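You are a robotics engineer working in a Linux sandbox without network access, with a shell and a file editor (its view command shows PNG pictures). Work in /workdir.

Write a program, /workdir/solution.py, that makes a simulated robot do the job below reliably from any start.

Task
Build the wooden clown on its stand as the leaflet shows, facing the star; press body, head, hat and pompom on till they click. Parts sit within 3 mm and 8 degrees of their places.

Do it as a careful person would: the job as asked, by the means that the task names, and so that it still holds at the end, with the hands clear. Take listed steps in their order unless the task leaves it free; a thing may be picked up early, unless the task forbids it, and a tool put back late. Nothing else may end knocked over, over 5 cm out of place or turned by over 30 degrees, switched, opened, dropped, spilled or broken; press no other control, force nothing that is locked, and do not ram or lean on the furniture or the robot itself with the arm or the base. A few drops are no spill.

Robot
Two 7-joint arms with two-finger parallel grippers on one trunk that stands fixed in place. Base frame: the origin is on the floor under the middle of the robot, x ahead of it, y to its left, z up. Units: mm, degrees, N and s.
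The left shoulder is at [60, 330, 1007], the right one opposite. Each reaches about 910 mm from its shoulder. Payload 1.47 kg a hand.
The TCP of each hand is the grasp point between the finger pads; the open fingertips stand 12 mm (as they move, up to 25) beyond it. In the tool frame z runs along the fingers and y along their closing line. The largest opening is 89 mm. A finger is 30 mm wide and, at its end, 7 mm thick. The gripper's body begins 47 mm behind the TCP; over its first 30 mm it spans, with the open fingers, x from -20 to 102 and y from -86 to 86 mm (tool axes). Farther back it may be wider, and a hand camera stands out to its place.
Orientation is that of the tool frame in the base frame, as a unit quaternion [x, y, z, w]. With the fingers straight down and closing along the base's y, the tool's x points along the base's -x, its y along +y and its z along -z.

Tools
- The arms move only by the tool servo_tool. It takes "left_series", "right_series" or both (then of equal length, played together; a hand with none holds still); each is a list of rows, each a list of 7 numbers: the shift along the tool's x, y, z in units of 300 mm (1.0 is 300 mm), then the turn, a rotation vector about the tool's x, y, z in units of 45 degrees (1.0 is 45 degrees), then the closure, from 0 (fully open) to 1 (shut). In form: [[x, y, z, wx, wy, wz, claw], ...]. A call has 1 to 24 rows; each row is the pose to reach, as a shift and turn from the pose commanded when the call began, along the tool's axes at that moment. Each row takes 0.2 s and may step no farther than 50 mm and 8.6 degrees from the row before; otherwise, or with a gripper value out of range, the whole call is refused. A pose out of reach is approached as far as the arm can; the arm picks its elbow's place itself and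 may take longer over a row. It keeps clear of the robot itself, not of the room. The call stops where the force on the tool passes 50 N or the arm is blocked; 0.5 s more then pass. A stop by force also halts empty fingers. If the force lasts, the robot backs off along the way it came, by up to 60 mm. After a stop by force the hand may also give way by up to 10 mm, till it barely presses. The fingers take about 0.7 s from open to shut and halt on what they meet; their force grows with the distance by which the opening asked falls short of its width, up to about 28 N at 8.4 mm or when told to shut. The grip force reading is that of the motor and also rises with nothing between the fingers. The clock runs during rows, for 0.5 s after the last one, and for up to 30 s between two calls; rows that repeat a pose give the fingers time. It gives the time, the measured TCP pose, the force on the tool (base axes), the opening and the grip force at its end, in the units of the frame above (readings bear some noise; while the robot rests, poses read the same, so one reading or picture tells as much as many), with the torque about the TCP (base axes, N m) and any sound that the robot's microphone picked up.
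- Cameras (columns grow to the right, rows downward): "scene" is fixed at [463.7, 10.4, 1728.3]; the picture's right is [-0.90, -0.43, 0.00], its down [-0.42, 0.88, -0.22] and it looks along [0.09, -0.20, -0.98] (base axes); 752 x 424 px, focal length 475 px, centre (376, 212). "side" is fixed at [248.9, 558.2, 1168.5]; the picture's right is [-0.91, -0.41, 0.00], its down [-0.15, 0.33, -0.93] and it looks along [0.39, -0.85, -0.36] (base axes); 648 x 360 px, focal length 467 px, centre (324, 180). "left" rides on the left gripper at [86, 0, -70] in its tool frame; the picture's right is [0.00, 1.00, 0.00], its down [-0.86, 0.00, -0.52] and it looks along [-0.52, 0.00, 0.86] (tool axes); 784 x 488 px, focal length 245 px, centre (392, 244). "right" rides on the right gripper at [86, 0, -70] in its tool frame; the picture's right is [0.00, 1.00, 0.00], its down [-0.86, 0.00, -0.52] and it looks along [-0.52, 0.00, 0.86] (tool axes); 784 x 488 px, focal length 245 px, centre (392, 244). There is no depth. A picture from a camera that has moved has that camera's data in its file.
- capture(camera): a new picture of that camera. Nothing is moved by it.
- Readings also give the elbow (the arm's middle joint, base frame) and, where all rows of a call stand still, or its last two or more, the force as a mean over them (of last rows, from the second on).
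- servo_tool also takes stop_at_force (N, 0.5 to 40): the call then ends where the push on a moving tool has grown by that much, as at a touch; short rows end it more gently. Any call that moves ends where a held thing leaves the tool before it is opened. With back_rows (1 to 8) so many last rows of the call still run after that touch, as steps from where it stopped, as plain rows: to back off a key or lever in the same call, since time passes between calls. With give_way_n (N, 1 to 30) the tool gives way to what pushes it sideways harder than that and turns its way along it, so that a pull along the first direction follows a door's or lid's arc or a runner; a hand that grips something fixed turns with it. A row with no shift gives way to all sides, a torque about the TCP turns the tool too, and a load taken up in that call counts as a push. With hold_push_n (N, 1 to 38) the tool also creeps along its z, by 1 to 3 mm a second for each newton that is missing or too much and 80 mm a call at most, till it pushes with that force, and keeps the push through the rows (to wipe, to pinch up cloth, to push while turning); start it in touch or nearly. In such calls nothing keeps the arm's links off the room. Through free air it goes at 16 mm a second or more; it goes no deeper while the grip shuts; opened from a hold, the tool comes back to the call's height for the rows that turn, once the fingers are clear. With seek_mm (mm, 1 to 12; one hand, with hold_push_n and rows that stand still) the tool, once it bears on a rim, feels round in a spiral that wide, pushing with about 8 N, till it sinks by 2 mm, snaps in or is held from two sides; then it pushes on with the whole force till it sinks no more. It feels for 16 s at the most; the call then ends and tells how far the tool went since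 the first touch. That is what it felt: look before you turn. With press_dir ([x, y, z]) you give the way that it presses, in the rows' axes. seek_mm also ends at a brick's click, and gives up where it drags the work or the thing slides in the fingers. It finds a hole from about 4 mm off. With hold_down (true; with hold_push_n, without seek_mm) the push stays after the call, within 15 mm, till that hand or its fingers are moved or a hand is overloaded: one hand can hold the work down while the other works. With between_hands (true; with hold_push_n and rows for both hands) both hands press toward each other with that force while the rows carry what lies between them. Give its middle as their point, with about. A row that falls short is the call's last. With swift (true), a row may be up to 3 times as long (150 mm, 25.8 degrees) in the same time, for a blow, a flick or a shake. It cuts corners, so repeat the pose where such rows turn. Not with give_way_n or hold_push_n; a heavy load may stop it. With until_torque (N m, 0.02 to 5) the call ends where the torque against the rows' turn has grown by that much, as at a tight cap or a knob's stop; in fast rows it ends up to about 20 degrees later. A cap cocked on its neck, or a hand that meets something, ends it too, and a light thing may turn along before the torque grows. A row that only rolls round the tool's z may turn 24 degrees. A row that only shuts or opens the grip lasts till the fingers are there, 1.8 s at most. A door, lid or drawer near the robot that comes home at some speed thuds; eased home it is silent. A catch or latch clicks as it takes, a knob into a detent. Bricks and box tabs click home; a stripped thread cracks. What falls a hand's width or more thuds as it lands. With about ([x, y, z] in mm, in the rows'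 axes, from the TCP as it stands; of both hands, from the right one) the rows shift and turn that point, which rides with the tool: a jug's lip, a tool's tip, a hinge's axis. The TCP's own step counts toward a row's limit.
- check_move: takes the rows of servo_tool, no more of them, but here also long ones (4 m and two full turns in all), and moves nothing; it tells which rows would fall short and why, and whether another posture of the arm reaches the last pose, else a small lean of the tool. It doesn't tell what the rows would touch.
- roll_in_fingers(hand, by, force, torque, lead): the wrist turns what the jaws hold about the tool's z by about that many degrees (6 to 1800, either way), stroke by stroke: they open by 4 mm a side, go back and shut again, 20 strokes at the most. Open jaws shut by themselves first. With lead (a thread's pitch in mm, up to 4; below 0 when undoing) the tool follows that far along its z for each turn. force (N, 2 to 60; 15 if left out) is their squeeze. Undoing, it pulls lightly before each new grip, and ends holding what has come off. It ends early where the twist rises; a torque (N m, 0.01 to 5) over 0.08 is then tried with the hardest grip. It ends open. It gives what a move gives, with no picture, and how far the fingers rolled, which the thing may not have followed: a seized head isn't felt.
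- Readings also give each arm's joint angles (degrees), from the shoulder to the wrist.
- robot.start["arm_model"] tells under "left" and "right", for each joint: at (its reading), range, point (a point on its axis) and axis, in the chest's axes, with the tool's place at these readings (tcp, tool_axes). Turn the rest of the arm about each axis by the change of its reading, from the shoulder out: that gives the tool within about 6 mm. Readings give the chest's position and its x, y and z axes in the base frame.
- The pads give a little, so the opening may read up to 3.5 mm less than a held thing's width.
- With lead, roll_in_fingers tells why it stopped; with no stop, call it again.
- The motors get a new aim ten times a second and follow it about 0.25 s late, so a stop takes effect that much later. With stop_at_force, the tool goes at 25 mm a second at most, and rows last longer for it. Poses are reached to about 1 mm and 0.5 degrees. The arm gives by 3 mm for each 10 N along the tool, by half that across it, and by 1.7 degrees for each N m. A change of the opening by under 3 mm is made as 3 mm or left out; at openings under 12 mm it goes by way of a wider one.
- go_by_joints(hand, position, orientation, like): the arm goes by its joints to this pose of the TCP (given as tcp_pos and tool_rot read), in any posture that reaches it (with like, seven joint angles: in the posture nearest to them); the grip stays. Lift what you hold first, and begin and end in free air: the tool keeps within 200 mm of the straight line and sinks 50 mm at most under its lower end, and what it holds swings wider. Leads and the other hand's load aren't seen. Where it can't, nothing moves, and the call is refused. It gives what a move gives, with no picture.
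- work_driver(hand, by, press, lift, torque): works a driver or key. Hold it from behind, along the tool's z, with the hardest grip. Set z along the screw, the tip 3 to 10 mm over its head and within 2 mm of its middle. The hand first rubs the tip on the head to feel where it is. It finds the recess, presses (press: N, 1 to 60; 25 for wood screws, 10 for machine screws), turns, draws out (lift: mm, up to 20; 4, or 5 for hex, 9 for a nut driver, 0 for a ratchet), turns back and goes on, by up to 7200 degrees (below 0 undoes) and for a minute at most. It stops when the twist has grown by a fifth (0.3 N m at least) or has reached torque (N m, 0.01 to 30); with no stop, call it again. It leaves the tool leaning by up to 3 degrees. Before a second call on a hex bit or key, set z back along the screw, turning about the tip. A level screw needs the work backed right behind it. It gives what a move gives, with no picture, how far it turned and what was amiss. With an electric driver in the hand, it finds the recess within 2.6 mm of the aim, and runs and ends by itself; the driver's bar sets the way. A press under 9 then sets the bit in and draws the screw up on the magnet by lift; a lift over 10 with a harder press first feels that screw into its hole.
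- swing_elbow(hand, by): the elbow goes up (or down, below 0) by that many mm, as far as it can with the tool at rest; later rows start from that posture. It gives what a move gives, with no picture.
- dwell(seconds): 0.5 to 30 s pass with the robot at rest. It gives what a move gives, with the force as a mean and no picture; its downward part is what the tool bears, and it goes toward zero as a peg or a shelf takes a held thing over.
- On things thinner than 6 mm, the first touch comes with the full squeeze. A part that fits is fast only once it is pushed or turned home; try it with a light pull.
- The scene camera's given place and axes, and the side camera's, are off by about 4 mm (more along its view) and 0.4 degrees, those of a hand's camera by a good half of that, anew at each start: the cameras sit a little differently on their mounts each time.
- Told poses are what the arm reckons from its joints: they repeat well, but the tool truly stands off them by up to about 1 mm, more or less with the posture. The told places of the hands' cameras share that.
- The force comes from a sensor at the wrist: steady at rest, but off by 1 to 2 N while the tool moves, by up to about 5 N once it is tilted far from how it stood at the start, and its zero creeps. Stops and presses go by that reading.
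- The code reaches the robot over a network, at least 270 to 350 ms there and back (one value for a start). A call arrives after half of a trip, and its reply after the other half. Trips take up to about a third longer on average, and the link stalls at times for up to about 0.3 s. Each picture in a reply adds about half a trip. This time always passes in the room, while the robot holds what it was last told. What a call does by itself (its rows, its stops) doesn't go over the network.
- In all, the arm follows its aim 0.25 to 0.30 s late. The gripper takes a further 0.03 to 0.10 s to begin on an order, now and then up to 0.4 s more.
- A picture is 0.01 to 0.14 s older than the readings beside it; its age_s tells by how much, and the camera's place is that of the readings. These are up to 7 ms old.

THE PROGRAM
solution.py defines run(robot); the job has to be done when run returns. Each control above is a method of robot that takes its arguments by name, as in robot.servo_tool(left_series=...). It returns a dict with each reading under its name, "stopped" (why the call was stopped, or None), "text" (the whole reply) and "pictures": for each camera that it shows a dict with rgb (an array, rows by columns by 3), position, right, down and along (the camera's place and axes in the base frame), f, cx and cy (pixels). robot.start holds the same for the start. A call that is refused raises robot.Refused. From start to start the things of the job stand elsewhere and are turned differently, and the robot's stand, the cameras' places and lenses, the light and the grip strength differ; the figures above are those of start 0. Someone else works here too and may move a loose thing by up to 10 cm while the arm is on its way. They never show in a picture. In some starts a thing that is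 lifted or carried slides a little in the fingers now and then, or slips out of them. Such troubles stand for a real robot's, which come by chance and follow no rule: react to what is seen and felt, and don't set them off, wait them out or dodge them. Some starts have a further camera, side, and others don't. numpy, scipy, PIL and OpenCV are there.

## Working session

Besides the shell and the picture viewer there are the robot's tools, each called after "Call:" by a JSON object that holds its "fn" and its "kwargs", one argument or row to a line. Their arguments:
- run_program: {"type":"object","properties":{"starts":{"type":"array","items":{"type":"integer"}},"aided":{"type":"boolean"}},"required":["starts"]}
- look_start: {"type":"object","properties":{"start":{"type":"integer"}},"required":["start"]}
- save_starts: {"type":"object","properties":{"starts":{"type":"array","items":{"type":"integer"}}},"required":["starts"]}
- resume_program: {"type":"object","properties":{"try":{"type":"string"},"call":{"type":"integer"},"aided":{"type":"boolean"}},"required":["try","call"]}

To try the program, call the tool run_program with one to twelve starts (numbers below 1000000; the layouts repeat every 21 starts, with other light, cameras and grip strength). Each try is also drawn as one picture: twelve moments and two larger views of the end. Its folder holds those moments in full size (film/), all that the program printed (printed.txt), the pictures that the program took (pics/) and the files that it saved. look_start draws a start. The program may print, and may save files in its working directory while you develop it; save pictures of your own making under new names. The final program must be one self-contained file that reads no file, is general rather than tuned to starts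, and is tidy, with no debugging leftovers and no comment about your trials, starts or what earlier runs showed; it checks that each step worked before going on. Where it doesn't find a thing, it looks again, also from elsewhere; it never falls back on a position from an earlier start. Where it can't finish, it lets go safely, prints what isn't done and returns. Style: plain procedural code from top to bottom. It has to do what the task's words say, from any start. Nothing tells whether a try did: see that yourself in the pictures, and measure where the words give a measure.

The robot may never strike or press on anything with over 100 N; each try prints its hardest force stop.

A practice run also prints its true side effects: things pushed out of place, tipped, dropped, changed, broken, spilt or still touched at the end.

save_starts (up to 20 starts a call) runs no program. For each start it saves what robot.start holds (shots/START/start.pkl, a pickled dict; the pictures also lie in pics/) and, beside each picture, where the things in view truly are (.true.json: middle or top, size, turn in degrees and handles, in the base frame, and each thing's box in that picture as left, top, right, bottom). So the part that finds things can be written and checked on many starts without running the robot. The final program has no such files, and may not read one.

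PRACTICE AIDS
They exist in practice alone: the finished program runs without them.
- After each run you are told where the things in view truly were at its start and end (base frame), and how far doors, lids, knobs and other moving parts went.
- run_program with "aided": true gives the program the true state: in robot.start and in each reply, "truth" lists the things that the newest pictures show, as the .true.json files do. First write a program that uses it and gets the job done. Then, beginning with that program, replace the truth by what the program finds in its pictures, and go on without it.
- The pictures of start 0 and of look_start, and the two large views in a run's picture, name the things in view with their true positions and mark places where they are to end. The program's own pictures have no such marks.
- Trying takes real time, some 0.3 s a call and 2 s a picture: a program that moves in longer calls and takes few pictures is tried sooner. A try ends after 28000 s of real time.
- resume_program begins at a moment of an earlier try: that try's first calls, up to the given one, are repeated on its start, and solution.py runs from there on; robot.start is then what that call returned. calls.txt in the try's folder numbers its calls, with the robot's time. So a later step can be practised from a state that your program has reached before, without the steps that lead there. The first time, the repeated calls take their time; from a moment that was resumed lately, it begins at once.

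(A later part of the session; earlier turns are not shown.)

```bash
cd /workdir && sed -n 1,380p src/g_hands.py
```

```text
# ---------------------------------------------------------------- keeping track of things

STAND_LEEWAY = (np.eye(3), (2, 2, 0.3), (0.05, 0.05, 2))
CARRIER_LEEWAY = (np.eye(3), (1.5, 1.5, 1), (0.7, 0.7, 2))
PLACED_LEEWAY = (np.eye(3), (1, 1, 1.5), (2, 2, 8))
TOP_LEEWAY = (np.eye(3), (2, 2, 1), (4, 4, 3))
TOP = ('head', 'hair', 'hat', 'pompom')                         # these lean together on the neck
MARKED = (*SPINS, 'pompom')                                     # only small marks show how these lie
PLAIN = ('stand', 'shoe', 'body', 'head', 'arm', 'balloon')     # these show a sharp outline from all sides


def the(kind):
    return next(thing for thing in THINGS if thing['kind'] == kind)


def placed_things():
    return [thing for thing in THINGS if 'seat' in thing]


def is_missing(thing):
    """Whether the last fit showed that a thing is not where it was thought to be."""
    least = 0.55 if thing['kind'] == 'stand' else 0.42 if thing['kind'] in PLAIN else 0.3
    return thing['shown'] >= 25 and thing['support'] < least


def misfit(kind, pose, place):
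    """How far a part is off a place: sideways, upward, tilted, and turned about the upright."""
    off = invert(place) @ pose
    if kind in TWO_SIDED and off[2, 2] < 0:
        off = off @ flip(kind)
    return length(off[:2, 3]), off[2, 3], angle_between(off[:3, 2], UP), 0.0 if kind in ROUND else heading(off[:3, 0])


def aligned(kind, place, pose):
    """A place, turned as a round part already is."""
    if kind not in ROUND:
        return place
    place = place @ flip(kind) if kind in TWO_SIDED and pose[2, 2] < 0 else place
    return place @ frame(rotation=turn('Z', to_vector(place[:3, :3].T @ pose[:3, :3])[2]))


def place_of(kind, seat):
    """Where a seat is now: on what carries it, and turned as the stand has it."""
    carrier = the(STEPS[kind]['carrier'])
    if carrier['kind'] in SLABS:
        return carrier['pose'] @ seat
    return frame((carrier['pose'] @ invert(carrier['seat']) @ seat)[:3, 3], (the('stand')['pose'] @ seat)[:3, :3])


def views_of(spot, slopes, things=()):
    """Close pictures of a spot from several sides, each at its own angle from straight down."""
    pictures = []
    for hand in sorted(HANDS, key=lambda hand: length(spot - ARMS[hand]['pivots'][0])):
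        if ARMS[hand]['load'] is None and len(pictures) < len(slopes):
            park(OTHER[hand])
            for i, slope in list(enumerate(slopes))[len(pictures):]:
                azimuth = heading(spot - ARMS[hand]['pivots'][0]) + (-45, 45, 0)[i % 3]
                try:
                    pictures.append(watch(hand, spot, aim(azimuth, slope)[:, 2], things, pictures))
                except NoWay:
                    break
    return pictures


def check_presence(thing, picture):
    """Fits a thing to a new picture, if it is about where it was; else it counts as lost."""
    former = dict(thing)
    axes, shifts, turns = leeway_at_rest(thing)
    leeway = (axes, np.minimum(shifts, (4, 4, 0.4)), np.minimum(turns, (1.5, 1.5, 6)))
    fit([picture], [thing], [leeway], known_things(thing), anchor=picture['hand'])
    moved = length(centre_of(thing) - centre_of(former))
    log('still there?', thing['kind'], 'support %.2f of %d moved' % (thing['support'], thing['shown']), centre_of(thing) - centre_of(former), to_vector(thing['pose'][:3, :3] @ former['pose'][:3, :3].T), truth_error(thing))  # DEV
    if is_missing(thing) or moved > 8:
        thing.update(pose=former['pose'], lost='seat' not in thing, looked=False)
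        raise Setback('the %s is not where it was' % thing['kind'])
    if thing['kind'] == 'stand':
        move_stand(former['pose'])


def move_stand(former, but=()):
    """Carries the placed parts along with the stand."""
    for thing in placed_things():
        if all(thing is not other for other in but):
            thing['pose'] = the('stand')['pose'] @ invert(former) @ thing['pose']


def inspect(part):
    """Looks closely at how a loose part lies."""
    kind = part['kind']
    slopes = (62, 62, 62) if kind == 'shoe' else (55, 55, 10)[:2 + (kind in MARKED)]
    pictures = views_of(centre_of(part), slopes, [part])
    part['looked'] = True
    if pictures:
        around = known_things(part)
        rival = look_for(pictures, kind, around, centre_of(part), 25, anywhere=True)
        best = refine(pictures, dict(part), around)
        if rival and rival['score'] > best['score'] + 0.05 * (kind not in LYING):
            best = rival
        if kind in LYING:
            best = best_spin(pictures, best, around, MODELS[kind]['rests'])
        if kind == 'pompom':
            best['pose'] = set_on_table(kind, np.eye(3), centre_of(best), anywhere=True)
            turn_to_tufts(pictures, refine(pictures, best, around), around, 0.5 if part.get('fallen') else 1.0)
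            refine(pictures, best, around)
        best = settle(pictures, best, around)
        part.update(pose=best['pose'], score=best['score'], lost=best['score'] < SURE[kind] - 0.3)
        log('inspected', kind, 'score %.2f' % best['score'], truth_error(part))  # DEV


def search(thing, pictures, near, reach):
    """Looks for a lost thing in some pictures, and closer at a doubtful find; tells whether it is found."""
    kind, former = thing['kind'], thing['pose']
    around = [other for other in known_things(thing) if kind != 'stand' or 'seat' not in other]
    finds = []
    for anywhere in (False, True)[:1 + (kind != 'stand')]:
        finds += filter(None, [look_for(pictures, kind, around, near, reach, anywhere, 10)])
        if finds and finds[0]['score'] > SURE[kind] and not thing.get('fallen'):
            break
    finds.sort(key=lambda find: -find['score'] - 0.05 * (find['pose'][2, 2] > 0.999))
    for i, find in enumerate(finds):
        fresh = i == 0 or length(centre_of(find) - centre_of(finds[0])) > 25
        if SURE[kind] - 0.55 < find['score'] < SURE[kind] and kind != 'stand' and fresh:
            THINGS.append(find)
            try:
                inspect(find)
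            finally:
                THINGS.pop()
        if fresh and find['score'] > SURE[kind] - (0.3 if kind == 'stand' else 0.2):
            log('found again', kind, centre_of(find), 'score %.2f' % find['score'], truth_error(find))  # DEV
            thing.update(pose=find['pose'], score=find['score'], lost=False, looked=find.get('looked', False))
            if 'seat' in thing and misfit(kind, thing['pose'], place_of(kind, thing['seat']))[0] > 4:
                del thing['seat']
            if kind == 'stand' and former is not None:
                move_stand(former)
            return True
    return False


def find_again(thing):
    """Looks for a lost thing: near where it was, keeping above wherever it may be now, then all over the table."""
    clutter = ROOM['clutter']
    try:
        if thing['pose'] is not None:
            spot = centre_of(thing) * [1, 1, 0] + (ROOM['top'] + 10) * UP
            tall = points_of([thing] + placed_things() * (thing['kind'] == 'stand'))[:, 2].max()
            lid = spot + np.mgrid[-130:131:13, -130:131:13, 0:1].reshape(3, -1).T
            lid[:, 2] = tall = ROOM['top'] + 45 if thing.get('fallen') else tall
            for arm in ARMS.values():
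                lid = lid[distance_to(hand_pieces(arm['opening']), apply(invert(arm['pose']), lid)) > 30]
            ROOM['clutter'] = np.r_[clutter, lid[length(lid[:, :2] - spot[:2]) < 135]]
            pictures = views_of(spot * [1, 1, 0] + (tall + 30) * UP, (25, 25, 10))
            ROOM['clutter'] = clutter
            if search(thing, pictures, spot, 190):
                return
        empty_hands()
        if not search(thing, sweep(25), np.zeros(3), np.inf):
            thing.update(lost='seat' not in thing, searches=thing.get('searches', 0) + 1)
            raise Setback('the %s is nowhere to be seen' % thing['kind'])
    finally:
        if not thing['lost']:
            clutter = clutter[distance_to(MODELS[thing['kind']]['core'], apply(invert(thing['pose']), clutter)) > 12]
        ROOM['clutter'] = clutter


def hold_leeway(hand, slide=1.0, twist=1.0):
    """How far a held part may be off, in units of a snug hold.  It slides down the pads, along the first axis."""
    across = ARMS[hand]['pose'][:3, 1]
    down = unit(across * across[2] - UP + 0.01 * ARMS[hand]['pose'][:3, 2])
    return (np.stack([down, across, np.cross(down, across)], 1), (1.1 * slide, 0.5, 0.7 + 0.4 * twist),
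            (0.5 + 0.7 * twist, 1.2 * twist, 0.5 + 0.7 * twist))


def slid_pose(hand, pictures):
    """Of the poses to which a held part may have slid, the one that best agrees with the pictures."""
    arm, count = ARMS[hand], 400
    grips, pads = arm['grip'][None], frame((fingertip(arm['opening']) - 6) * UP)
    for scale in (1, 0.6, 0.3, 0.15):
        steps = RNG.normal(0, scale, (count, 6)) * (4, 0.3, 4, 4, 18, 4)
        grips = pads @ frame(steps[:, :3], from_vector(steps[:, 3:])) @ invert(pads) @ np.resize(grips, (count, 4, 4))
        grips = grips[np.argsort(-likeness(pictures, arm['load']['kind'], arm['pose'] @ grips))[:10]]
    return arm['pose'] @ grips[0]


def measure_hold(hand, pictures, steady=False):
    """Finds how a part sits in a hand, and tells whether it has slid much.

    Only a clear slide counts in a single picture, or if the hold is steady: just seen from all sides.
    """
    arm = ARMS[hand]
    part, around = arm['load'], known_things(arm['load'])
    kind, settled = part['kind'], arm['pose'] @ arm['settled']
    best = snug = refine(pictures, dict(part, pose=settled, steady=steady), around, (4, 3, 2, 2), hand, hold_leeway(hand))
    margin = (0.03 if kind in PLAIN else 0.08) * (1 + (len(pictures) == 1)) + 0.08 * steady
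    rivals = [(shifted(settled, 4 * hold_leeway(hand)[0][:, 0]), 1), (part['pose'], 6)]
    if kind == 'pompom':
        turned = dict(snug)
        if turn_to_tufts(pictures, turned, around, 0.8):
            best, rivals = refine(pictures, turned, around, (4, 3, 2, 2), hand, hold_leeway(hand, 2, 6)), []
    elif snug['support'] < 0.7:
        rivals.append((slid_pose(hand, pictures), 6))
    for pose, twist in rivals:
        rival = dict(part, pose=pose, steady=steady)
        refine(pictures, rival, around, (8, 6, 4, 3, 2), hand, hold_leeway(hand, 3, twist))
        log('  rival score %.2f support %.2f against %.2f %.2f' % (rival['score'], rival['support'], best['score'], best['support']), truth_error(rival))  # DEV
        if rival['support'] > max(best['support'] + margin, 0.5) and rival['score'] > best['score']:
            best = rival
    side, height, tilt, spin = misfit(kind, best['pose'], part['pose'])
    slid = length(centre_of(best) - centre_of(part)) > 4 or max(tilt, abs(spin)) > 11
    change = invert(arm['pose']) @ best['pose'] @ invert(arm['grip'])  # DEV
    log('hold', kind, len(pictures), 'support %.2f of %d score %.2f' % (best['support'], best['shown'], best['score']), 'shift', (centre_of(best) - centre_of(part)) @ arm['pose'][:3, :3], 'turn', to_vector(change[:3, :3]), truth_error(best), 'LOOSE' * (best is not snug), 'SLID' * int(slid), 'marked %.2f' % best.get('marked', 0) if kind in SPINS else '')  # DEV
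    if is_missing(best):
        carry_loads(take_readings(LINK['robot'].dwell(seconds=1.5)))
        if abs(arm['opening'] - arm['width']) > 4 or len(pictures) > 1 and best['support'] < 0.2:
            put_away(hand)
            raise Setback('the %s is not seen in the %s hand' % (kind, hand))
    elif best is not snug or len(pictures) > 1:
        arm['grip'], part['pose'] = invert(arm['pose']) @ best['pose'], best['pose']
        if best is not snug or len(pictures) > 2:
            arm['settled'] = arm['grip']
        return slid
    return False


def check_hold(hand, pictures, steady=False):
    if measure_hold(hand, pictures, steady):
        raise Setback('the %s has slid in the fingers' % ARMS[hand]['load']['kind'])


def measure_seat(part, seat, pictures, hand):
    """Fits a part with the stand and with what carries it; gives its seat in the base frame, as a hand reckons."""
    stand, carrier = the('stand'), the(STEPS[part['kind']]['carrier'])
    things = [part, stand] + [carrier] * (carrier is not stand)
    leeways = [hold_leeway(hand) if holder_of(part) else PLACED_LEEWAY, STAND_LEEWAY, CARRIER_LEEWAY]
    formers = [thing['pose'] for thing in things]
    fit(pictures, things, leeways[:len(things)], known_things(*things), (6, 4, 3, 2, 2), hand)
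    log('  fitted', ' '.join('%s %.2f/%d %s' % (t['kind'], t['support'], t['shown'], truth_error(t)) for t in things), 'spread', part.get('spread', np.zeros(6)).round(1))  # DEV
    if is_missing(carrier):
        if stand['support'] < 0.6:
            for thing, pose in zip(things, formers):
                thing['pose'] = pose
            stand['lost'] = True
            raise Setback('the stand is not where it was')
        things.pop()['pose'] = formers[2]
    move_stand(formers[1], things)
    if holder_of(part):
        ARMS[hand]['grip'] = invert(ARMS[hand]['pose']) @ part['pose']
    return place_of(part['kind'], seat)


def joined(name, kinds, pivot):
    """Some things as one, the way the leaflet has them, with the stand's frame as its own."""
    pieces = [solid(piece['colours'], apply(the(kind).get('seat', frame()), piece['corners']), piece['weight'], piece['rough'])
              for kind in kinds for piece in MODELS[kind]['pieces']]
    MODELS[name] = dict(pieces=pieces, middle=pivot)
    return dict(kind=name, pose=the('stand')['pose'])


def measure_lean(pictures):
    """Fits the head with all that it carries, as it leans on the neck; tells how far the pompom stands off for that."""
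    base, top = joined('base', ('stand', 'body'), 0 * UP), joined('top', TOP, 128 * UP)
    around = [thing for thing in known_things() if thing['kind'] not in ('stand', 'body', *TOP)]
    fit(pictures, [base, top], [STAND_LEEWAY, TOP_LEEWAY], around, (10, 6, 4, 3, 2, 2), pictures[0]['hand'])
    log('  lean', apply(invert(base['pose']) @ top['pose'], 204 * UP[None])[0], 'supports %.2f/%d %.2f/%d' % (base['support'], base['shown'], top['support'], top['shown']), 'TRUE', true_seat(the('pompom')))  # DEV
    if min(base['support'], top['support']) < 0.4:
        return 0.0
    former, the('stand')['pose'] = the('stand')['pose'], base['pose']
    move_stand(former)
    for kind in TOP:
        the(kind)['pose'] = top['pose'] @ the(kind)['seat']
    return length(apply(invert(base['pose']) @ top['pose'], 204 * UP[None])[0, :2])


def hanging_pose(kind, place, pictures):
    """Of the poses in which a part may hang on its peg, the one that best agrees with the pictures."""
    count, entry = 500, STEPS[kind]['entry']
    steps = np.c_[RNG.uniform(0, entry, count), RNG.normal(0, 3, (count, 2)), RNG.uniform(-180, 180, count)]
    steps[::2, 0] = 0
    for scale in (1, 0.4, 0):
        poses = place @ frame(np.clip(steps[:, :1], 0, entry + 2) * UP, turn('XYZ', *steps[:, 1:].T))
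        order = np.argsort(-likeness(pictures, kind, poses))
        steps = steps[order[np.arange(count) % 10]] + RNG.normal(0, scale, (count, 4)) * (3, 3, 3, 8)
    return poses[order[0]]


def tip_is_bare(place, pictures):
    """Whether the pictures from above show the tip of the hat at the place where the pompom should cover it."""
    points, shares = apply(place, np.mgrid[-1:2:2, -1:2:2, 1:6:2].reshape(3, -1).T), []
    for picture in pictures:
        index, seen = index_at(picture, points)
        seen &= picture['pose'][2, 3] > place[2, 3]
        shares += list(MODELS['colours'][index[seen]][:, MAIN_COLOURS['hat']].sum(1))
    return sum(shares) > 0.35 * len(shares)


def judge_seat(part, pictures):
    """Notes as a placed part's fault what the pictures show to be wrong with it; more lenient after each correction."""
    kind, hand, around = part['kind'], pictures[0]['hand'], known_things(part)
    lean = measure_lean(pictures) if kind == 'pompom' and all('seat' in the(each) for each in TOP) else 0
    part['pose'] = place_of(kind, part['seat'])
    place = measure_seat(part, part['seat'], pictures, hand)
    if part['support'] < 0.75:
        rival = dict(kind=kind, pose=hanging_pose(kind, place, pictures))
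        refine(pictures, rival, around, (4, 3, 2, 2), hand, (np.eye(3), (1, 1, 2), (4, 4, 8)))
        log('  hanging support %.2f against %.2f' % (rival['support'], part['support']), truth_error(rival))  # DEV
        if rival['support'] > max(part['support'] + 0.1, 0.5):
            part.update(pose=rival['pose'], support=rival['support'])
    if kind == 'head' and spin_to_marks(pictures, part, around):
        refine(pictures, part, around, (4, 3, 2, 2), hand, PLACED_LEEWAY)
    side, height, tilt, spin = misfit(kind, part['pose'], place)
    leniency = min(part.get('corrections', 0), 3)
    if (tip_is_bare(place, pictures) if kind == 'pompom' else is_missing(part)) or side > 4 or tilt > 25:
        part['fault'] = 'is off its peg'
    elif abs(spin) > 3.5 + (0.5 if kind == 'arm' else 1.0) * leniency:
        part['fault'] = 'sits askew'
    elif kind == 'head' and part['marked'] < 0.25 and not leniency:
        part['fault'] = 'is not checked'
    elif kind in CLICKING and not part['clicked']:
        part['fault'] = 'has not clicked'
    elif height > 2.1 + 0.3 * leniency:
        part['fault'] = 'sits askew'
    elif lean > 1.7 + 0.3 * leniency:
        part['fault'] = 'leans'
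    else:
        part['fault'] = None
    log('SEAT', kind, 'side %.1f height %.1f tilt %.1f spin %.1f' % (side, height, tilt, spin), part['fault'], 'TRUE', true_seat(part))  # DEV
    return place


# ---------------------------------------------------------------- handling

def go_to(hand, pose, posture):
    joints, reached = inverse(hand, pose, posture, 14)
    if not reached[0]:
        raise Setback('the %s arm does not reach' % hand)
    travel(hand, joints[0])


def feel_to(hand, goal, force=6.0, stride=5.0):
    """Moves the tool straight to a pose, or till it touches, and leaves no push; tells how far it stays short."""
    arm = ARMS[hand]
    free = arm['force']
    for _ in range(4):
        before = arm['pose'][:3, 3]
        stopped = glide(hand, [goal], stride, stop_at_force=force)['stopped']
        short = (goal - arm['pose'])[:3, 3]
        if not stopped or length(arm['pose'][:3, 3] - before) < 1.5:
            break
    if not stopped and length(short) > 1.2 and (free - arm['force']) @ unit(short) > 1.5:
        glide(hand, [shifted(arm['pose'], -0.8 * short)])
    return length(short)


def press(hand):
    """Pushes straight down, harder and harder, until a click is heard or the hand slides; then eases off."""
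    arm, clicks = ARMS[hand], LINK['clicks']
    start, free, asked = arm['pose'][:3, 3], arm['force'], np.zeros(3)
    for _ in range(24):
        step = -2.2 * UP + 0.3 * (arm['force'] - free) * [1, 1, 0]
        if glide(hand, [shifted(arm['pose'], step)], rest=1)['stopped']:
            return
        asked += step
        if LINK['clicks'] > clicks or start[2] - arm['pose'][2, 3] > 5.5 or (arm['force'] - free)[2] > 43:
            break
    log('pressed', 'F', arm['force'] - free, 'moved', arm['pose'][:3, 3] - start, 'asked', asked, 'CLICK' * (LINK['clicks'] > clicks))  # DEV
    glide(hand, [shifted(arm['pose'], 0.92 * (arm['pose'][:3, 3] - start - asked))], 6)


def roomy_opening(tool, width, obstacles):
    """The widest useful opening that leaves the fingers as much room as a narrow one."""
    openings = [min(width + extra, FULL_OPENING) for extra in (PLAY, 14, 22)]
    gaps = [min(hand_gap(np.array([tool, backed(tool, 20)]), opening, obstacles, 5).min(),
                room_gap(apply(tool, hand_points(opening))).min() + 3) for opening in openings]
    return [opening for opening, gap in zip(openings, gaps) if gap >= min(gaps[0], 4)][-1]


def reach_for(part, move):
    """Brings the open hand before a part and looks; gives the tool's pose for the grip."""
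    hand, former = move['hand'], move['place']
    tool, part['pose'] = former @ move['grip'], former
    park(OTHER[hand])
```

```bash
cd /workdir && sed -n 380,720p src/g_hands.py
```

```text
    park(OTHER[hand])
    go_to_open(hand, tool, move['posture'], roomy_opening(tool, move['width'], obstacles_besides(part)))
    check_presence(part, snapshot(hand))
    change = part['pose'] @ invert(former)
    pads = backed(tool, 5 - fingertip(move['width']))[:3, 3]
    swing = turn('Z', 0 if part['kind'] in ROUND else to_vector(change[:3, :3])[2])
    return frame(apply(change, pads[None])[0] * [1, 1, 0] + pads * UP, swing) @ shifted(tool, -pads)


def go_to_open(hand, tool, posture, opening):
    """Brings a hand with some opening to where it comes in from; it travels with the narrower opening."""
    if opening < ARMS[hand]['opening']:
        get_clear(hand)
        set_opening(hand, opening)
    go_to(hand, backed(tool, BACK_OFF), posture)
    if opening > ARMS[hand]['opening'] + 1:
        set_opening(hand, opening)


def come_in(hand, tool):
    """Comes in along the fingers; tells whether they got there."""
    glide(hand, [backed(tool, BACK_OFF - 12)])
    short = feel_to(hand, tool)
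    if 1.0 < short < 4:
        glide(hand, [shifted(ARMS[hand]['pose'], UP)])
    return short < 4


def take_hold(hand, part, tool, width):
    arm = ARMS[hand]
    start = arm['pose']
    if come_in(hand, tool):
        set_opening(hand, 0)
        log('gripped', part['kind'], 'opening', arm['opening'], 'of', width)  # DEV
        if max(EMPTY, width - 14) < arm['opening'] < width + 5:
            across = arm['pose'][:3, 1]
            part['pose'] = shifted(part['pose'], across * (across @ (arm['pose'] - tool)[:3, 3]))
            grip = invert(arm['pose']) @ part['pose']
            arm.update(load=part, grip=grip, settled=grip, width=width, since=part.get('setbacks', 0))
            return
        set_opening(hand, max(width, arm['opening']) + PLAY)
    glide(hand, [start])
    part.update(misses=part.get('misses', 0) + 1, looked=False, fallen=True)
    raise Setback('the %s hand got no hold of the %s' % (hand, part['kind']))


def let_go(hand):
    """Opens the fingers a little and backs off along them."""
    arm = ARMS[hand]
    arm['load'] = None
    set_opening(hand, max(arm['width'], arm['opening']) + PLAY)
    glide(hand, [backed(arm['pose'], BACK_OFF)], 10)


def put_away(hand, count=400):
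    """Lays what a hand holds onto a free spot of the table, as low as it can lie while it is in the fingers."""
    arm = ARMS[hand]
    part = arm['load']
    if part is None:
        return
    park(OTHER[hand])
    feel_to(hand, shifted(arm['pose'], LIFT * UP), 8, 8)
    kind, spots = part['kind'], free_spots(part, 4) or [arm['pose'][:3, 3]]
    axes = aim(RNG.uniform(-90, 90, count), RNG.uniform(0, 55, count), RNG.uniform(0, 360, count))
    tools = set_on_table(kind, axes @ arm['grip'][:3, :3], np.resize(spots, (count, 3))) @ invert(arm['grip'])
    corners = np.concatenate([piece['corners'] for piece in hand_pieces(arm['width'])])
    tools = shifted(tools, np.maximum(0, ROOM['top'] + 4 - apply(tools, corners)[..., 2].min(1))[:, None] * UP)
    costs, postures = rate(hand, tools, np.full(count, arm['width']), obstacles_besides(part), LIFT)
    costs += centre_of(dict(part, pose=tools @ arm['grip']))[:, 2] / 2
    goal = shifted(arm['pose'], (ROOM['top'] + 20 - arm['pose'][2, 3]) * UP)
    for i in np.argsort(costs)[:min(6, np.isfinite(costs).sum())]:
        try:
            go_to(hand, shifted(tools[i], LIFT * UP), postures[i])
        except NoWay:
            continue
        goal = shifted(tools[i], -2 * UP)
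        break
    feel_to(hand, goal, 3)
    let_go(hand)
    part.update(lost=True, fallen=True, misses=0)


def empty_hands(but=None):
    for hand in HANDS:
        if ARMS[hand]['load'] is not but:
            put_away(hand)


def shove(part, move):
    """Pushes a part along with the shut fingers, or drags it along under their tips."""
    hand, way = move['hand'], unit(move['stroke'])
    arm = ARMS[hand]
    park(OTHER[hand])
    go_to_open(hand, move['tool'], move['posture'], 0)
    check_presence(part, snapshot(hand))
    arrived = come_in(hand, move['tool'])
    if arrived and move['on_top']:
        feel_to(hand, shifted(arm['pose'], -7 * UP), 3, 2)
        glide(hand, [arm['pose']] * 3 + [shifted(arm['pose'], move['stroke'])], 4, hold_push_n=7,
              press_dir=(-arm['pose'][2, :3]).tolist())
    elif arrived:
        feel_to(hand, shifted(arm['pose'], move['stroke']))
    pushed = (arm['pose'] - move['tool'])[:3, 3] @ way
    clear = shifted(arm['pose'], 6 * UP if move['on_top'] else -3 * way)
    glide(hand, [clear, backed(clear, BACK_OFF)], 10)
    part.update(pose=shifted(part['pose'], max(0, pushed - 8) * way), lost=True, fallen=True, misses=0,
                shoves=part.get('shoves', 0) + 1)


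def pick(part, move):
    hand, way = move['hand'], UP
    arm = ARMS[hand]
    take_hold(hand, part, reach_for(part, move), move['width'])
    if part['kind'] == 'balloon' and part['pose'][2, 2] > 0.9:      # its stick jams as it leans in the hole
        pivot, lean = apply(part['pose'], 7 * UP[None])[0], to_vector(swing_between(part['pose'][:3, 2], UP))
        feel_to(hand, frame(pivot, from_vector(min(4, length(lean)) * unit(lean))) @ shifted(arm['pose'], -pivot))
        way = part['pose'][:3, 2]
    if feel_to(hand, shifted(arm['pose'], LIFT * way), 12, 8) > LIFT - 15:
        let_go(hand)
        part.update(misses=part.get('misses', 0) + 1, looked=False, fallen=True)
        raise Setback('the %s is stuck' % part['kind'])
    check_hold(hand, [snapshot(hand)])


def set_down(part, move):
    hand = move['hand']
    arm = ARMS[hand]
    park(OTHER[hand])
    go_to(hand, shifted(move['place'] @ invert(arm['grip']), LIFT * UP), move['posture'])
    check_hold(hand, [snapshot(hand)])
    tool = move['place'] @ invert(arm['grip'])
    tool = shifted(tool, max(0, 1 - room_gap(apply(tool, hand_points(arm['opening']))).min()) * UP)
    glide(hand, [shifted(tool, 15 * UP)])
    feel_to(hand, shifted(tool, -UP), 4, 3)
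    let_go(hand)
    doubtful = abs(move['place'][2, 2]) < 0.999 or part['kind'] == 'pompom'
    part.update(pose=move['place'], looked=False, fallen=doubtful, misses=0)
    check_presence(part, snapshot(hand))


def meeting_place(part, move):
    """A pose of the part, low over a free stretch of table, at which both hands can hold it; with their postures."""
    taker, giver = move['hand'], OTHER[move['hand']]
    grips = {giver: invert(ARMS[giver]['grip']), taker: move['grip']}
    widths = {giver: ARMS[giver]['width'], taker: move['width']}
    across = unit(grips['right'][:3, 2] - grips['left'][:3, 2])
    count, obstacles = 1500, obstacles_besides(part)
    axes = (from_vector(RNG.normal(0, 22, (count, 3)) * [1, 0, 1]) @ turn('Y', RNG.uniform(0, 360, count))
            @ Rotation.align_vectors([0, 1, 0], across)[0].as_matrix())
    spots = RNG.uniform((ROOM['front'] + 50, -300, 60), (700, 150, 230), (count, 3)) + ROOM['top'] * UP
    places = frame(spots - axes @ MODELS[part['kind']]['middle'], axes)
    flat = obstacles[thin_out(obstacles * [1, 1, 0], 12), :2]
    costs = ((spots[:, 2] - ROOM['top']) / 50 + np.maximum(0, 600 - spots[:, 0]) / 40
             + np.maximum(0, 60 - length(spots[:, None, :2] - flat).min(1)) / 30)
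    live, postures = np.arange(count), {hand: np.zeros((count, 7)) for hand in HANDS}
    for hand in HANDS:
        tools = places[live] @ grips[hand]
        cost, postures[hand][live] = rate(hand, tools, np.full(len(live), widths[hand]), obstacles, 0, alone=True)
        costs[live] += cost + np.where(hand_gap(tools, widths[hand], obstacles, 30) > 25, 0, np.inf)
        live = live[np.isfinite(costs[live])]
    if len(live):
        live = live[arm_gaps('right', postures['right'][live], obstacles, postures['left'][live]) > 15]
    if not len(live):
        raise Setback('the hands find no place to meet')
    best = live[costs[live].argmin()]
    log('meeting', spots[best], 'cost %.1f' % costs[best], len(live), 'tools', [(places[best] @ grips[h])[:3, 2] for h in HANDS])  # DEV
    return places[best], {hand: postures[hand][best] for hand in HANDS}


def pass_over(part, move):
    taker, giver = move['hand'], OTHER[move['hand']]
    place, postures = meeting_place(part, move)
    park(taker)
    travel(giver, postures[giver])
    fingers = hand_points(ARMS[giver]['width'] + PLAY)
    tool = part['pose'] @ move['grip']
    go_to_open(taker, tool, postures[taker], roomy_opening(tool, move['width'], apply(ARMS[giver]['pose'], fingers)))
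    pictures = [snapshot(hand) for hand in HANDS]
    check_hold(giver, pictures)
    if hand_gap((part['pose'] @ move['grip'])[None], ARMS[taker]['opening'], apply(ARMS[giver]['pose'], fingers))[0] < 0:
        raise Setback('the fingers are in the way of each other')
    seen = refine(pictures, dict(part), known_things(part), (3, 2, 2), taker, (np.eye(3), (3, 3, 3), (1, 1, 1)))
    ARMS[giver]['load'], part['pose'] = None, seen['pose']
    try:
        take_hold(taker, part, seen['pose'] @ move['grip'], move['width'])
    except Setback:
        ARMS[giver]['load'] = part
        raise
    let_go(giver)
    check_hold(taker, [snapshot(hand) for hand in HANDS])


def side_views(hand, part, spot, coming):
    """Pictures of a held part and the peg at a spot, taken from two sides by the free hand."""
    pictures, carrier = [], the(STEPS[part['kind']]['carrier'])
    for side in (-35, 35):
        ideal = aim(heading(spot - ARMS[hand]['pivots'][0]) + side, 70)[:, 2]
        try:
            pictures.append(watch(hand, spot + 5 * UP, ideal, [part, carrier], pictures, coming))
        except NoWay:
            break
    return pictures


def line_up(hand, part, seat, pictures):
    """Brings a held part just over its peg, looking again after each correction; gives the tool's pose at the seat."""
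    arm, kind = ARMS[hand], part['kind']
    sides = len(pictures)
    for look in range(4):
        pictures = pictures + [snapshot(hand)]
        check_hold(hand, pictures, look > 0 and sides > 1)
        tool = aligned(kind, measure_seat(part, seat, pictures, hand), part['pose']) @ invert(arm['grip'])
        above = shifted(tool, (STEPS[kind]['entry'] + 4) * UP)
        shift, swing = (above - arm['pose'])[:3, 3], length(to_vector(above[:3, :3] @ arm['pose'][:3, :3].T))
        log('  line up: shift', shift, 'swing %.1f' % swing)  # DEV
        glide(hand, [shifted(above, 4 * UP)] * int(length(shift[:2]) > 2 or swing > 5) + [above], 10)
        if length((arm['pose'] - above)[:2, 3]) > 0.3:
            glide(hand, [above])
        if length(shift) < 2 and swing < 4:
            break
        pictures = [snapshot(OTHER[hand])] if sides else []
    return tool


def find_entry(hand, kind, tool, drop):
    """Feels whether a held part enters; the balloon's blunt stick taps round its hole.  Gives the tool's pose."""
    entry = STEPS[kind]['entry']
    for tap in range(10 if kind == 'balloon' else 1):
        probe = shifted(tool, 0.55 * np.sqrt(tap) * turn('Z', 137.5 * tap)[:, 0])
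        if tap:
            glide(hand, [shifted(ARMS[hand]['pose'], 3 * UP), shifted(probe, (entry + 3) * UP)])
        if feel_to(hand, shifted(probe, max(drop, entry - 7) * UP), 4, 1.5) < 4.5:
            log('  entered at tap', tap)  # DEV
            feel_to(hand, shifted(probe, drop * UP), 6, 4)
            break
    return probe


def lower_onto(hand, part, seat, tool, drop):
    """Slides a held part down its peg, to a height of drop over its seat, and makes sure that it is on."""
    arm, kind = ARMS[hand], part['kind']
    entry, clicks = STEPS[kind]['entry'], LINK['clicks']
    tool = find_entry(hand, kind, shifted(tool, RNG.normal(0, min(0.4 * part.get('peg misses', 0), 1), 3) * [1, 1, 0]), drop)
    for _ in range(3):
        pictures = [snapshot(each) for each in HANDS]
        measure_hold(hand, pictures)
        place = measure_seat(part, seat, pictures, hand)
        side, height, tilt, spin = misfit(kind, part['pose'], place)
        log('descended', kind, 'side %.1f height %.1f of %.0f tilt %.1f spin %.1f' % (side, height, drop, tilt, spin), 'hand', (arm['pose'] - tool)[:3, 3], 'F', arm['force'])  # DEV
        if LINK['clicks'] == clicks and (side > 3.5 or height > entry - 2.5 or tilt > 25):
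            break
        middle, upright = centre_of(part) if kind in ROUND else part['pose'][:3, 3], aligned(kind, place, part['pose'])
        swing = upright[:3, :3] @ part['pose'][:3, :3].T if tilt > 4 else turn('Z', -spin)
        goal = frame(middle, swing) @ shifted(arm['pose'], -middle)
        if tilt > 4 or abs(spin) > 1.5:
            feel_to(hand, goal)
        down = height < drop + 3 + 1.5 * (kind in CLICKING) or LINK['clicks'] > clicks
        if down or feel_to(hand, shifted(goal, (drop - height) * UP), 8, 3) < 2:
            return
    else:
        if kind != 'shoe' or height < 25:
            return
    glide(hand, [shifted(arm['pose'], (tool[2, 3] + entry + HOVER - arm['pose'][2, 3]) * UP)], 6)
    part.update({'peg misses': part.get('peg misses', 0) + 1, 'fallen': True})
    ROOM['jostled'] = part['peg misses'] % 2 == 0
    raise Setback('the %s missed its peg' % kind)


def mount(part, move):
    hand, stand, kind = move['hand'], the('stand'), part['kind']
    arm, entry, clicks = ARMS[hand], STEPS[kind]['entry'], LINK['clicks']
    seat = min(free_seats(kind), key=lambda seat: misfit(kind, move['place'], place_of(kind, seat))[0])
    drop = max(0, misfit(kind, move['place'], place_of(kind, seat))[1])
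    tool = move['place'] @ invert(arm['grip'])
    coming = inverse(hand, np.array([tool, backed(tool, BACK_OFF)]), move['posture'], 14)[0]
    park(OTHER[hand])
    try:
        go_to(hand, shifted(tool, (entry - drop + HOVER) * UP), move['posture'])
        check_presence(stand, snapshot(hand))
        pictures = side_views(OTHER[hand], part, place_of(kind, seat)[:3, 3] + entry * UP, coming)
        lower_onto(hand, part, seat, line_up(hand, part, seat, pictures), drop)
        if DEV.get('peg press'): clicks += 1  # DEV
        if kind in CLICKING and LINK['clicks'] == clicks:
            press(hand)
        let_go(hand)
    finally:
        side, height = misfit(kind, part['pose'], place_of(kind, seat))[:2]
        if not holder_of(part) and side < 8 and height < entry + HOVER + 5:       # let go, or slipped out over its peg
            part.update(seat=seat, pose=place_of(kind, seat), clicked=LINK['clicks'] > clicks, lost=False,
                        fault='is not checked')
    judge_seat(part, [snapshot(hand), snapshot(OTHER[hand])])


def straighten(part, place):
    """Takes a placed part again, and turns it and pushes it to where it belongs."""
    kind = part['kind']
    move = plan_touch(part, *grips_for(part), aligned(kind, place, part['pose']))
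    hand, clicks, tool = move['hand'], LINK['clicks'], reach_for(part, move)
    arm, reckoned = ARMS[hand], shifted(place, (part['pose'] - move['place'])[:3, 3] * [1, 1, 0])
    take_hold(hand, part, tool, move['width'])
    goal, height = aligned(kind, reckoned, part['pose']) @ invert(arm['grip']), misfit(kind, part['pose'], place)[1]
    feel_to(hand, shifted(goal, height * UP), 8, 2)
    for _ in range(5 if kind == 'hat' else 1):
        feel_to(hand, shifted(goal, min(height, 0) * UP), 8, 2)
        if length((goal - arm['pose'])[:2, 3]) < 0.45:
            break
    if kind in CLICKING and not part['clicked'] and LINK['clicks'] == clicks:
        press(hand)
    let_go(hand)
    part.update(pose=place, clicked=part['clicked'] or LINK['clicks'] > clicks)


def press_home(part, place):
    """Presses on the top of a placed part with the fingertips, which hold its peg between them."""
    move = plan_touch(part, *pressing_grips(part['kind']), part['pose'])
    hand, clicks = move['hand'], LINK['clicks']
    ARMS[hand]['width'] = move['width']
    if come_in(hand, reach_for(part, move)):
        set_opening(hand, 0)
        press(hand)
    let_go(hand)
    part.update(pose=place, clicked=LINK['clicks'] > clicks, misses=part.get('misses', 0) + 1)


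def put_right(part):
    """Takes a closer look at a placed part that seems faulty, and mends what this shows."""
    slopes = (68, 55, 20) if part['kind'] != 'pompom' else (60, 45, 20)
    pictures = views_of(centre_of(part), slopes[:2 + (part['kind'] in MARKED)], [part])
    place = judge_seat(part, pictures) if pictures else part['pose']
    if part['fault']:
        part['corrections'] = part.get('corrections', 0) + 1
    if part['fault'] in ('has not clicked', 'sits askew', 'leans'):
        empty_hands()
    if part['fault'] == 'is off its peg' and part['corrections'] > 2 * part['clicked']:
        part.update(lost=True, fallen=True)
    elif part['fault'] == 'has not clicked':
        press_home(part, place)
    elif part['fault'] == 'sits askew':
        straighten(part, place)
    elif part['fault'] == 'leans':
        straighten(the('hat'), the('stand')['pose'] @ the('hat')['seat'])
```

```bash
cd /workdir && ls runs | tail -15 && grep -n "left the tool" runs/019*/printed.txt runs/019*/*.txt | cut -c1-260 | head -30; cat lg
```

```text
018_start34
018_start35
018_start37
018_start39
018_start41
019_start42
019_start43
019_start44
019_start46
019_start47
019_start48
019_start50
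019_start51
019_start53
019_start54
runs/019_start44/log.txt:182:[163|56] glide right [ 660.5 -104.5  844.1] err [ 0.8  0.6 -0.4] F [-0.3 -0.9  0.2] w 0.0 stopped in row 2 (right hand): the held thing left the tool; the commanded pose is now the
runs/019_start44/log.txt:184:[167|56] hop left [ 420.  380. 1080.] q [ -9. -39.  -1. 138.   3.  60. -11.] dq [ 73.  64. -24.  -9.  19. -76. -78.] stopped (right hand): the held thing left the tool; the commanded pose is now the measured one
runs/019_start44/log.txt:185:[169|56] STOPPED stopped (right hand): the held thing left the tool; the commanded pose is now the measured one [563.1 -16.2 863.1] [ 420.  380. 1080.]
runs/019_start48/log.txt:177:[188|57] hop right [678.1 -94.  865.6] q [ 19.  40.   3.  78.  -4.  58. -51.] dq [ 0. -1.  0.  1.  0. -1.  7.] stopped (right hand): the held thing left the tool; the commanded pose is now the measured one
runs/019_start48/log.txt:1378:[1416|245] hop right [ 642.2 -329.9  809.3] q [ 20.  46. -12.  81. -24.  73.  75.] dq [ 0. -0. -1.  0.  0. -0.  2.] stopped (right hand): the held thing left the tool; the commanded pose is now the measured one
#!/bin/bash
# lg RUN [level] [from] [to] : compact view of a dev log. level 0: key events; 1: + fits; 2: all
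f=runs/$1/log.txt; lv=${2:-0}; a=${3:-0}; b=${4:-99999}
awk -v a=$a -v b=$b -F'[][|]' '{ if ($0 ~ /^\[[0-9]+\|/) t=$2+0; if (t>=a && t<=b) print }' $f | case $lv in
0) grep -E "\] (==|SETBACK|EXCEPTION|SEAT|pressed|STOPPED|HEARD|found again)|^[^[]" | sed -E 's/width [0-9.]+//; s/size \[[^]]*\] //; s/  +/ /g' | cut -c1-170;;
1) grep -v -E "\] (hop|picture|  candidate|glide|watch|refused|  rival|  settle)" | sed -E 's/spread \[.*//; s/  +/ /g' | cut -c1-230;;
*) sed -E 's/  +/ /g' | cut -c1-260;;
esac
```

```bash
cd /workdir && cat src/e_survey.py
```

```text
# ---------------------------------------------------------------- survey

SURVEY_VIEWS = {       # TCP, azimuth, tilt and roll: varied enough to calibrate the cameras
    'right': [((560, -340, 905), 0, 25, 0), ((620, -300, 905), 0, 8, -75), ((710, -330, 905), -5, 40, 0),
              ((620, -190, 905), 5, 68, 0), ((700, -120, 905), 18, 35, 0), ((580, -170, 905), 0, 8, 75)],
    'left': [((560, 190, 905), -5, 25, 0), ((620, 150, 905), -10, 8, -75), ((710, 160, 905), -10, 40, 0),
             ((610, 40, 905), -15, 68, 0), ((700, -10, 905), -25, 35, 0), ((570, 20, 905), -20, 8, 75)]}
PARKING = {'right': frame((400, -330, 1090), aim(5, 20)), 'left': frame((420, 380, 1080), aim(0, 20))}


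def park(hand):
    """Takes an empty hand out of the way, after the other one if that hems it in; a load stays over the table."""
    arm, other = ARMS[hand], ARMS[OTHER[hand]]
    if arm['load'] is None and np.abs(arm['joints'] - arm['parked']).max() > 15:
        try:
            travel(hand, arm['parked'])
        except NoWay:
            aside = inverse(OTHER[hand], frame((560, other['pivots'][0][1], 950), other['pose'][:3, :3]), other['joints'])
            travel(OTHER[hand], other['parked'] if other['load'] is None else aside[0][0])
            travel(hand, arm['parked'])


def measure_room(pictures):
    """Finds the table's front edge, the wall at its right and the foot of the leaflets."""
    xs, ys = np.arange(400, 920, 2.0), np.arange(-800, 300, 2.0)
    spots = np.stack(np.broadcast_arrays(xs[:, None], ys, ROOM['top']), -1)
    votes, views = 0, 1e-9
    for picture in pictures:
        index, seen = index_at(picture, spots)
        weight = seen / project(picture, spots)[1] ** 2
        votes, views = votes + weight * MODELS['colours'][index, TABLE], views + weight
    table = cv2.morphologyEx((votes / views > 0.5).astype(np.uint8), cv2.MORPH_OPEN, np.ones((7, 7)))
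    count, labels, sizes, _ = cv2.connectedComponentsWithStats(table)
    table = labels == 1 + sizes[1:, cv2.CC_STAT_AREA].argmax() if count > 1 else table
    wide = np.flatnonzero(table.sum(0) > 50)
    if len(wide) < 120:
        return
    ends = ndimage.grey_closing(xs[::-1][table[::-1].argmax(0)][wide], 41)
    ends = np.maximum(ndimage.grey_erosion(ends, 15), np.median(ends) - 45)
    ROOM.update(wall=ys[wide[0]] - 2, front=np.median(xs[table[:, wide].argmax(0)]) - 8, leaflet=(ys[wide], ends))


def measure_clutter(pictures):
    """Fills with points the space over the table that no picture shows to be empty or taken by a known thing."""
    cells = np.moveaxis(np.mgrid[ROOM['front'] + 15:850:4, ROOM['wall'] + 15:400:4, 4:120:4], 0, -1) + ROOM['top'] * UP
    empty, views = 0, 0
    for picture in pictures:
        known = ~uncovered(picture, bodies_in(picture, THINGS)[2:])
        plain = (MODELS['colours'][picture['index'], TABLE] > 0.5) | (cv2.dilate(np.uint8(known), np.ones((4, 4))) > 0)
        free, seen = index_at(dict(picture, index=plain), cells)
        eye = picture['pose'][:3, 3]
        behind = eye + (cells - eye) * ((eye[2] - ROOM['top']) / np.maximum(eye[2] - cells[..., 2:], 1))
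        seen &= free | ((behind[..., 0] > ROOM['front'] + 12) & (room_gap(behind + 10 * UP) > 7))
        empty, views = empty + (free & seen), views + seen
    full = empty < 0.15 * views + 0.5 * (views < 6)
    full[..., 0] = ndimage.binary_opening(full[..., 0] & (views[..., 0] > 1), np.ones((2, 2)))
    for level in range(1, full.shape[2]):
        below = full[..., level - 1]
        full[..., level] &= below | ndimage.binary_dilation(below) & (views[..., level] > 2)
    ROOM['clutter'] = cells[full & ~ndimage.binary_erosion(full, border_value=1)]


def blind_costs(eyes, target, things):
    """For each place of an eye, a cost for how much of some things near a spot, and of their marks, is hidden."""
    costs = np.zeros(len(eyes))
    near = [thing for thing in known_things() if length(centre_of(thing) - target) < 150]
    hands = [(hand_pieces(ARMS[hand]['opening']), ARMS[hand]['pose']) for hand in HANDS if ARMS[hand]['load']]
    for thing in things:
        model = MODELS[thing['kind']]
        bodies = hands + [(MODELS[other['kind']]['core'], other['pose']) for other in near if other is not thing]
        points = apply(thing['pose'], model['points'])
        for point in points[np.argsort(length(points - target))[:240:40]]:
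            hidden = first_hits(point, unit(eyes - point), bodies)[0] < length(eyes - point)
            costs += hidden * (1 if thing is things[0] else 1 / len(things))
        if 'marks' in model and thing is things[0]:
            shown, bodies = 0, bodies + [(model['core'], thing['pose'])]
            for point, facing in zip(apply(thing['pose'], model['marks'][:10]), model['facings'] @ thing['pose'][:3, :3].T):
                ways = unit(eyes - point)
                shown += np.maximum(0, ways @ facing) * (first_hits(point, ways, bodies)[0] > length(eyes - point))
            costs += 4 * np.maximum(0, 1 - shown / 2)
    return costs


def best_looks(hand, looks, target, ideal, things, apart, coming):
    """The best ten of some looks at a spot for which the arm is free, and its postures.

    A look is the azimuth and slope of the line of sight, the camera's roll, its range, and where it shows the spot.
    """
    azimuths, slopes, rolls, ranges, right, down = looks.T
    sights = unit(np.c_[right, down, np.ones(len(looks))])
    axes = aim(azimuths, slopes, rolls)
    ways, eyes = axes[:, :, 2], target - axes[:, :, 2] * ranges[:, None]
    poses = frame(eyes, axes @ swing_between(sights, UP)) @ invert(CAMERA_MOUNT)
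    heights = room_gap(apply(poses, hand_points(FULL_OPENING)[::25])).min(1)
    joints, reached = inverse(hand, poses)
    costs = (angle_between(ways, ideal) / 25 + ranges / 40 + np.maximum(0, 55 - heights) / 30 + 2 * strain(joints)
             + np.abs(joints - ARMS[hand]['joints']).max(1) / 120 + blind_costs(eyes, target, things))
    for picture in apart:
        costs += np.maximum(0, 65 - angle_between(ways, target - picture['pose'][:3, 3])) / 12
    order, obstacles, free = np.argsort(costs), all_obstacles(), []
    order = order[(reached & (heights > 18) & (poses[:, 0, 3] > 340))[order]]
    while len(order) and len(free) < 10:
        batch, order = order[:30], order[30:]
        for posture in [None, *coming]:
            batch = batch[free_gaps(hand, joints[batch], obstacles, posture) > 18] if len(batch) else batch
        free += list(batch)
    DEV['vantages'] = [(costs[i], ranges[i], slopes[i], azimuths[i]) for i in free[:3]] + DEV['vantages'] if len(looks) < 1000 else [(costs[i], ranges[i], slopes[i], azimuths[i]) for i in free]  # DEV
    return looks[free[:10]], joints[free[:10]]


def vantages(hand, target, ideal, *wishes, count=1200):
    """Free postures from which a hand's camera looks at a spot about along an ideal direction, the best first."""
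    spread = RNG.choice([1, 3], count)
    ways = unit(ideal) + RNG.normal(0, 0.22, (count, 3)) * spread[:, None]
    low, high = (-360, 0, -360, 105, -0.35, -0.45), (360, 110, 360, 300, 0.35, 0.05)
    looks = np.c_[heading(ways), angle_between(ways, -UP), RNG.uniform(-180, 180, count),
                  RNG.uniform(105, 150 + 50 * spread), RNG.uniform(low[4:], high[4:], (count, 2))]
    looks, rough = best_looks(hand, looks, target, ideal, *wishes)
    if not len(looks):
        return []
    nearby = np.resize(looks, (400, 6)) + RNG.normal((0, 0, 0, -25, 0, 0), (8, 8, 15, 30, 0.12, 0.12), (400, 6))
    return [*best_looks(hand, np.r_[looks, np.clip(nearby, low, high)], target, ideal, *wishes)[1][:3], *rough]


def watch(hand, target, ideal, things, apart, coming=()):
    """Takes a picture that shows a spot and some things well, and not as other pictures do.

    The place stays free when the other arm takes some coming postures.
    """
    postures = vantages(hand, target, ideal, things, apart, coming)
    for i, posture in enumerate(postures):
        try:
            travel(hand, posture, 40 + 5 * i)
        except NoWay:
            continue
        log('watch', hand, 'no. %d cost %.1f range %.0f slope %.0f azimuth %.0f' % (i, *DEV['vantages'][i]))  # DEV
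        return snapshot(hand)
    raise NoWay('the %s hand finds no place to look from' % hand)


def sweep(jitter=0.0):
    """Pictures of the whole table from high up."""
    pictures = []
    for hand in HANDS:
        park(OTHER[hand])
        for position, azimuth, tilt, roll in SURVEY_VIEWS[hand]:
            for rise in (0, 50, 100):
                spot = np.maximum(position + RNG.uniform(-jitter, jitter, 3), (0, ROOM['wall'] + 175, 0))
                pose = frame(spot + rise * UP, aim(azimuth, tilt, roll))
                joints, reached = inverse(hand, pose)
                if reached[0] and free_gaps(hand, joints, all_obstacles())[0] > 10:
                    travel(hand, joints[0])
                    pictures.append(snapshot(hand))
                    break
        park(hand)
    return pictures


def take_stock(pictures):
    """Looks for everything; what is not found for certain counts as lost."""
    for thorough in (False, True):
        for kind in SEARCH_ORDER:
            if sum(thing['kind'] == kind for thing in THINGS) < SEARCH_ORDER.count(kind):
                thing = look_for(pictures, kind, THINGS, seeds=16 if thorough else 4)
                if thing and thing['score'] > SURE[kind] - 0.2 * thorough:
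                    THINGS.append(thing)


def survey(start):
    """Looks the table over with both hands: calibrates their cameras, measures the room and finds the things."""
    ROOM.update(top=740.0, front=490.0, wall=-480.0, leaflet=([0], [845.0]),
                clutter=np.mgrid[490:850:25, -600:400:25, 860:861].reshape(3, -1).T)
    scene = picture_from(start['pictures']['scene'])
    develop(scene, table_colour([scene]))
    measure_room([scene])
    for hand in HANDS:
        ARMS[hand]['parked'] = inverse(hand, PARKING[hand])[0][0]
    park(HANDS[1])
    pictures = sweep()
    study(pictures)


def study(pictures):
    for hand in HANDS:
        ARMS[hand]['table'] = table_colour([picture for picture in pictures if picture['hand'] == hand])
    for picture in pictures:
        develop(picture, ARMS[picture['hand']]['table'])
    fit(pictures, [], [], reaches=(16, 10, 6, 3, 2), calibrate=True)
    measure_room(pictures)
    take_stock(pictures)
    marks = [thing for thing in THINGS if thing['kind'] in ('stand', 'bead', 'hat', 'shoe', 'body')]
    fit(pictures, marks, [leeway_at_rest(thing) for thing in marks], [thing for thing in THINGS if all(
        thing is not mark for mark in marks)], (3, 2, 2), calibrate=True)
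    measure_clutter(pictures)
    for kind in SEARCH_ORDER:
        if sum(thing['kind'] == kind for thing in THINGS) < SEARCH_ORDER.count(kind):
            THINGS.append(dict(kind=kind, pose=None, lost=True, score=0))
    log('room', ROOM['front'], ROOM['wall'], ROOM['leaflet'][1].min(), 'clutter', len(ROOM['clutter']), 'found', len(known_things()), ' '.join('%s %.2f' % (t['kind'], t['score']) for t in THINGS))  # DEV
```

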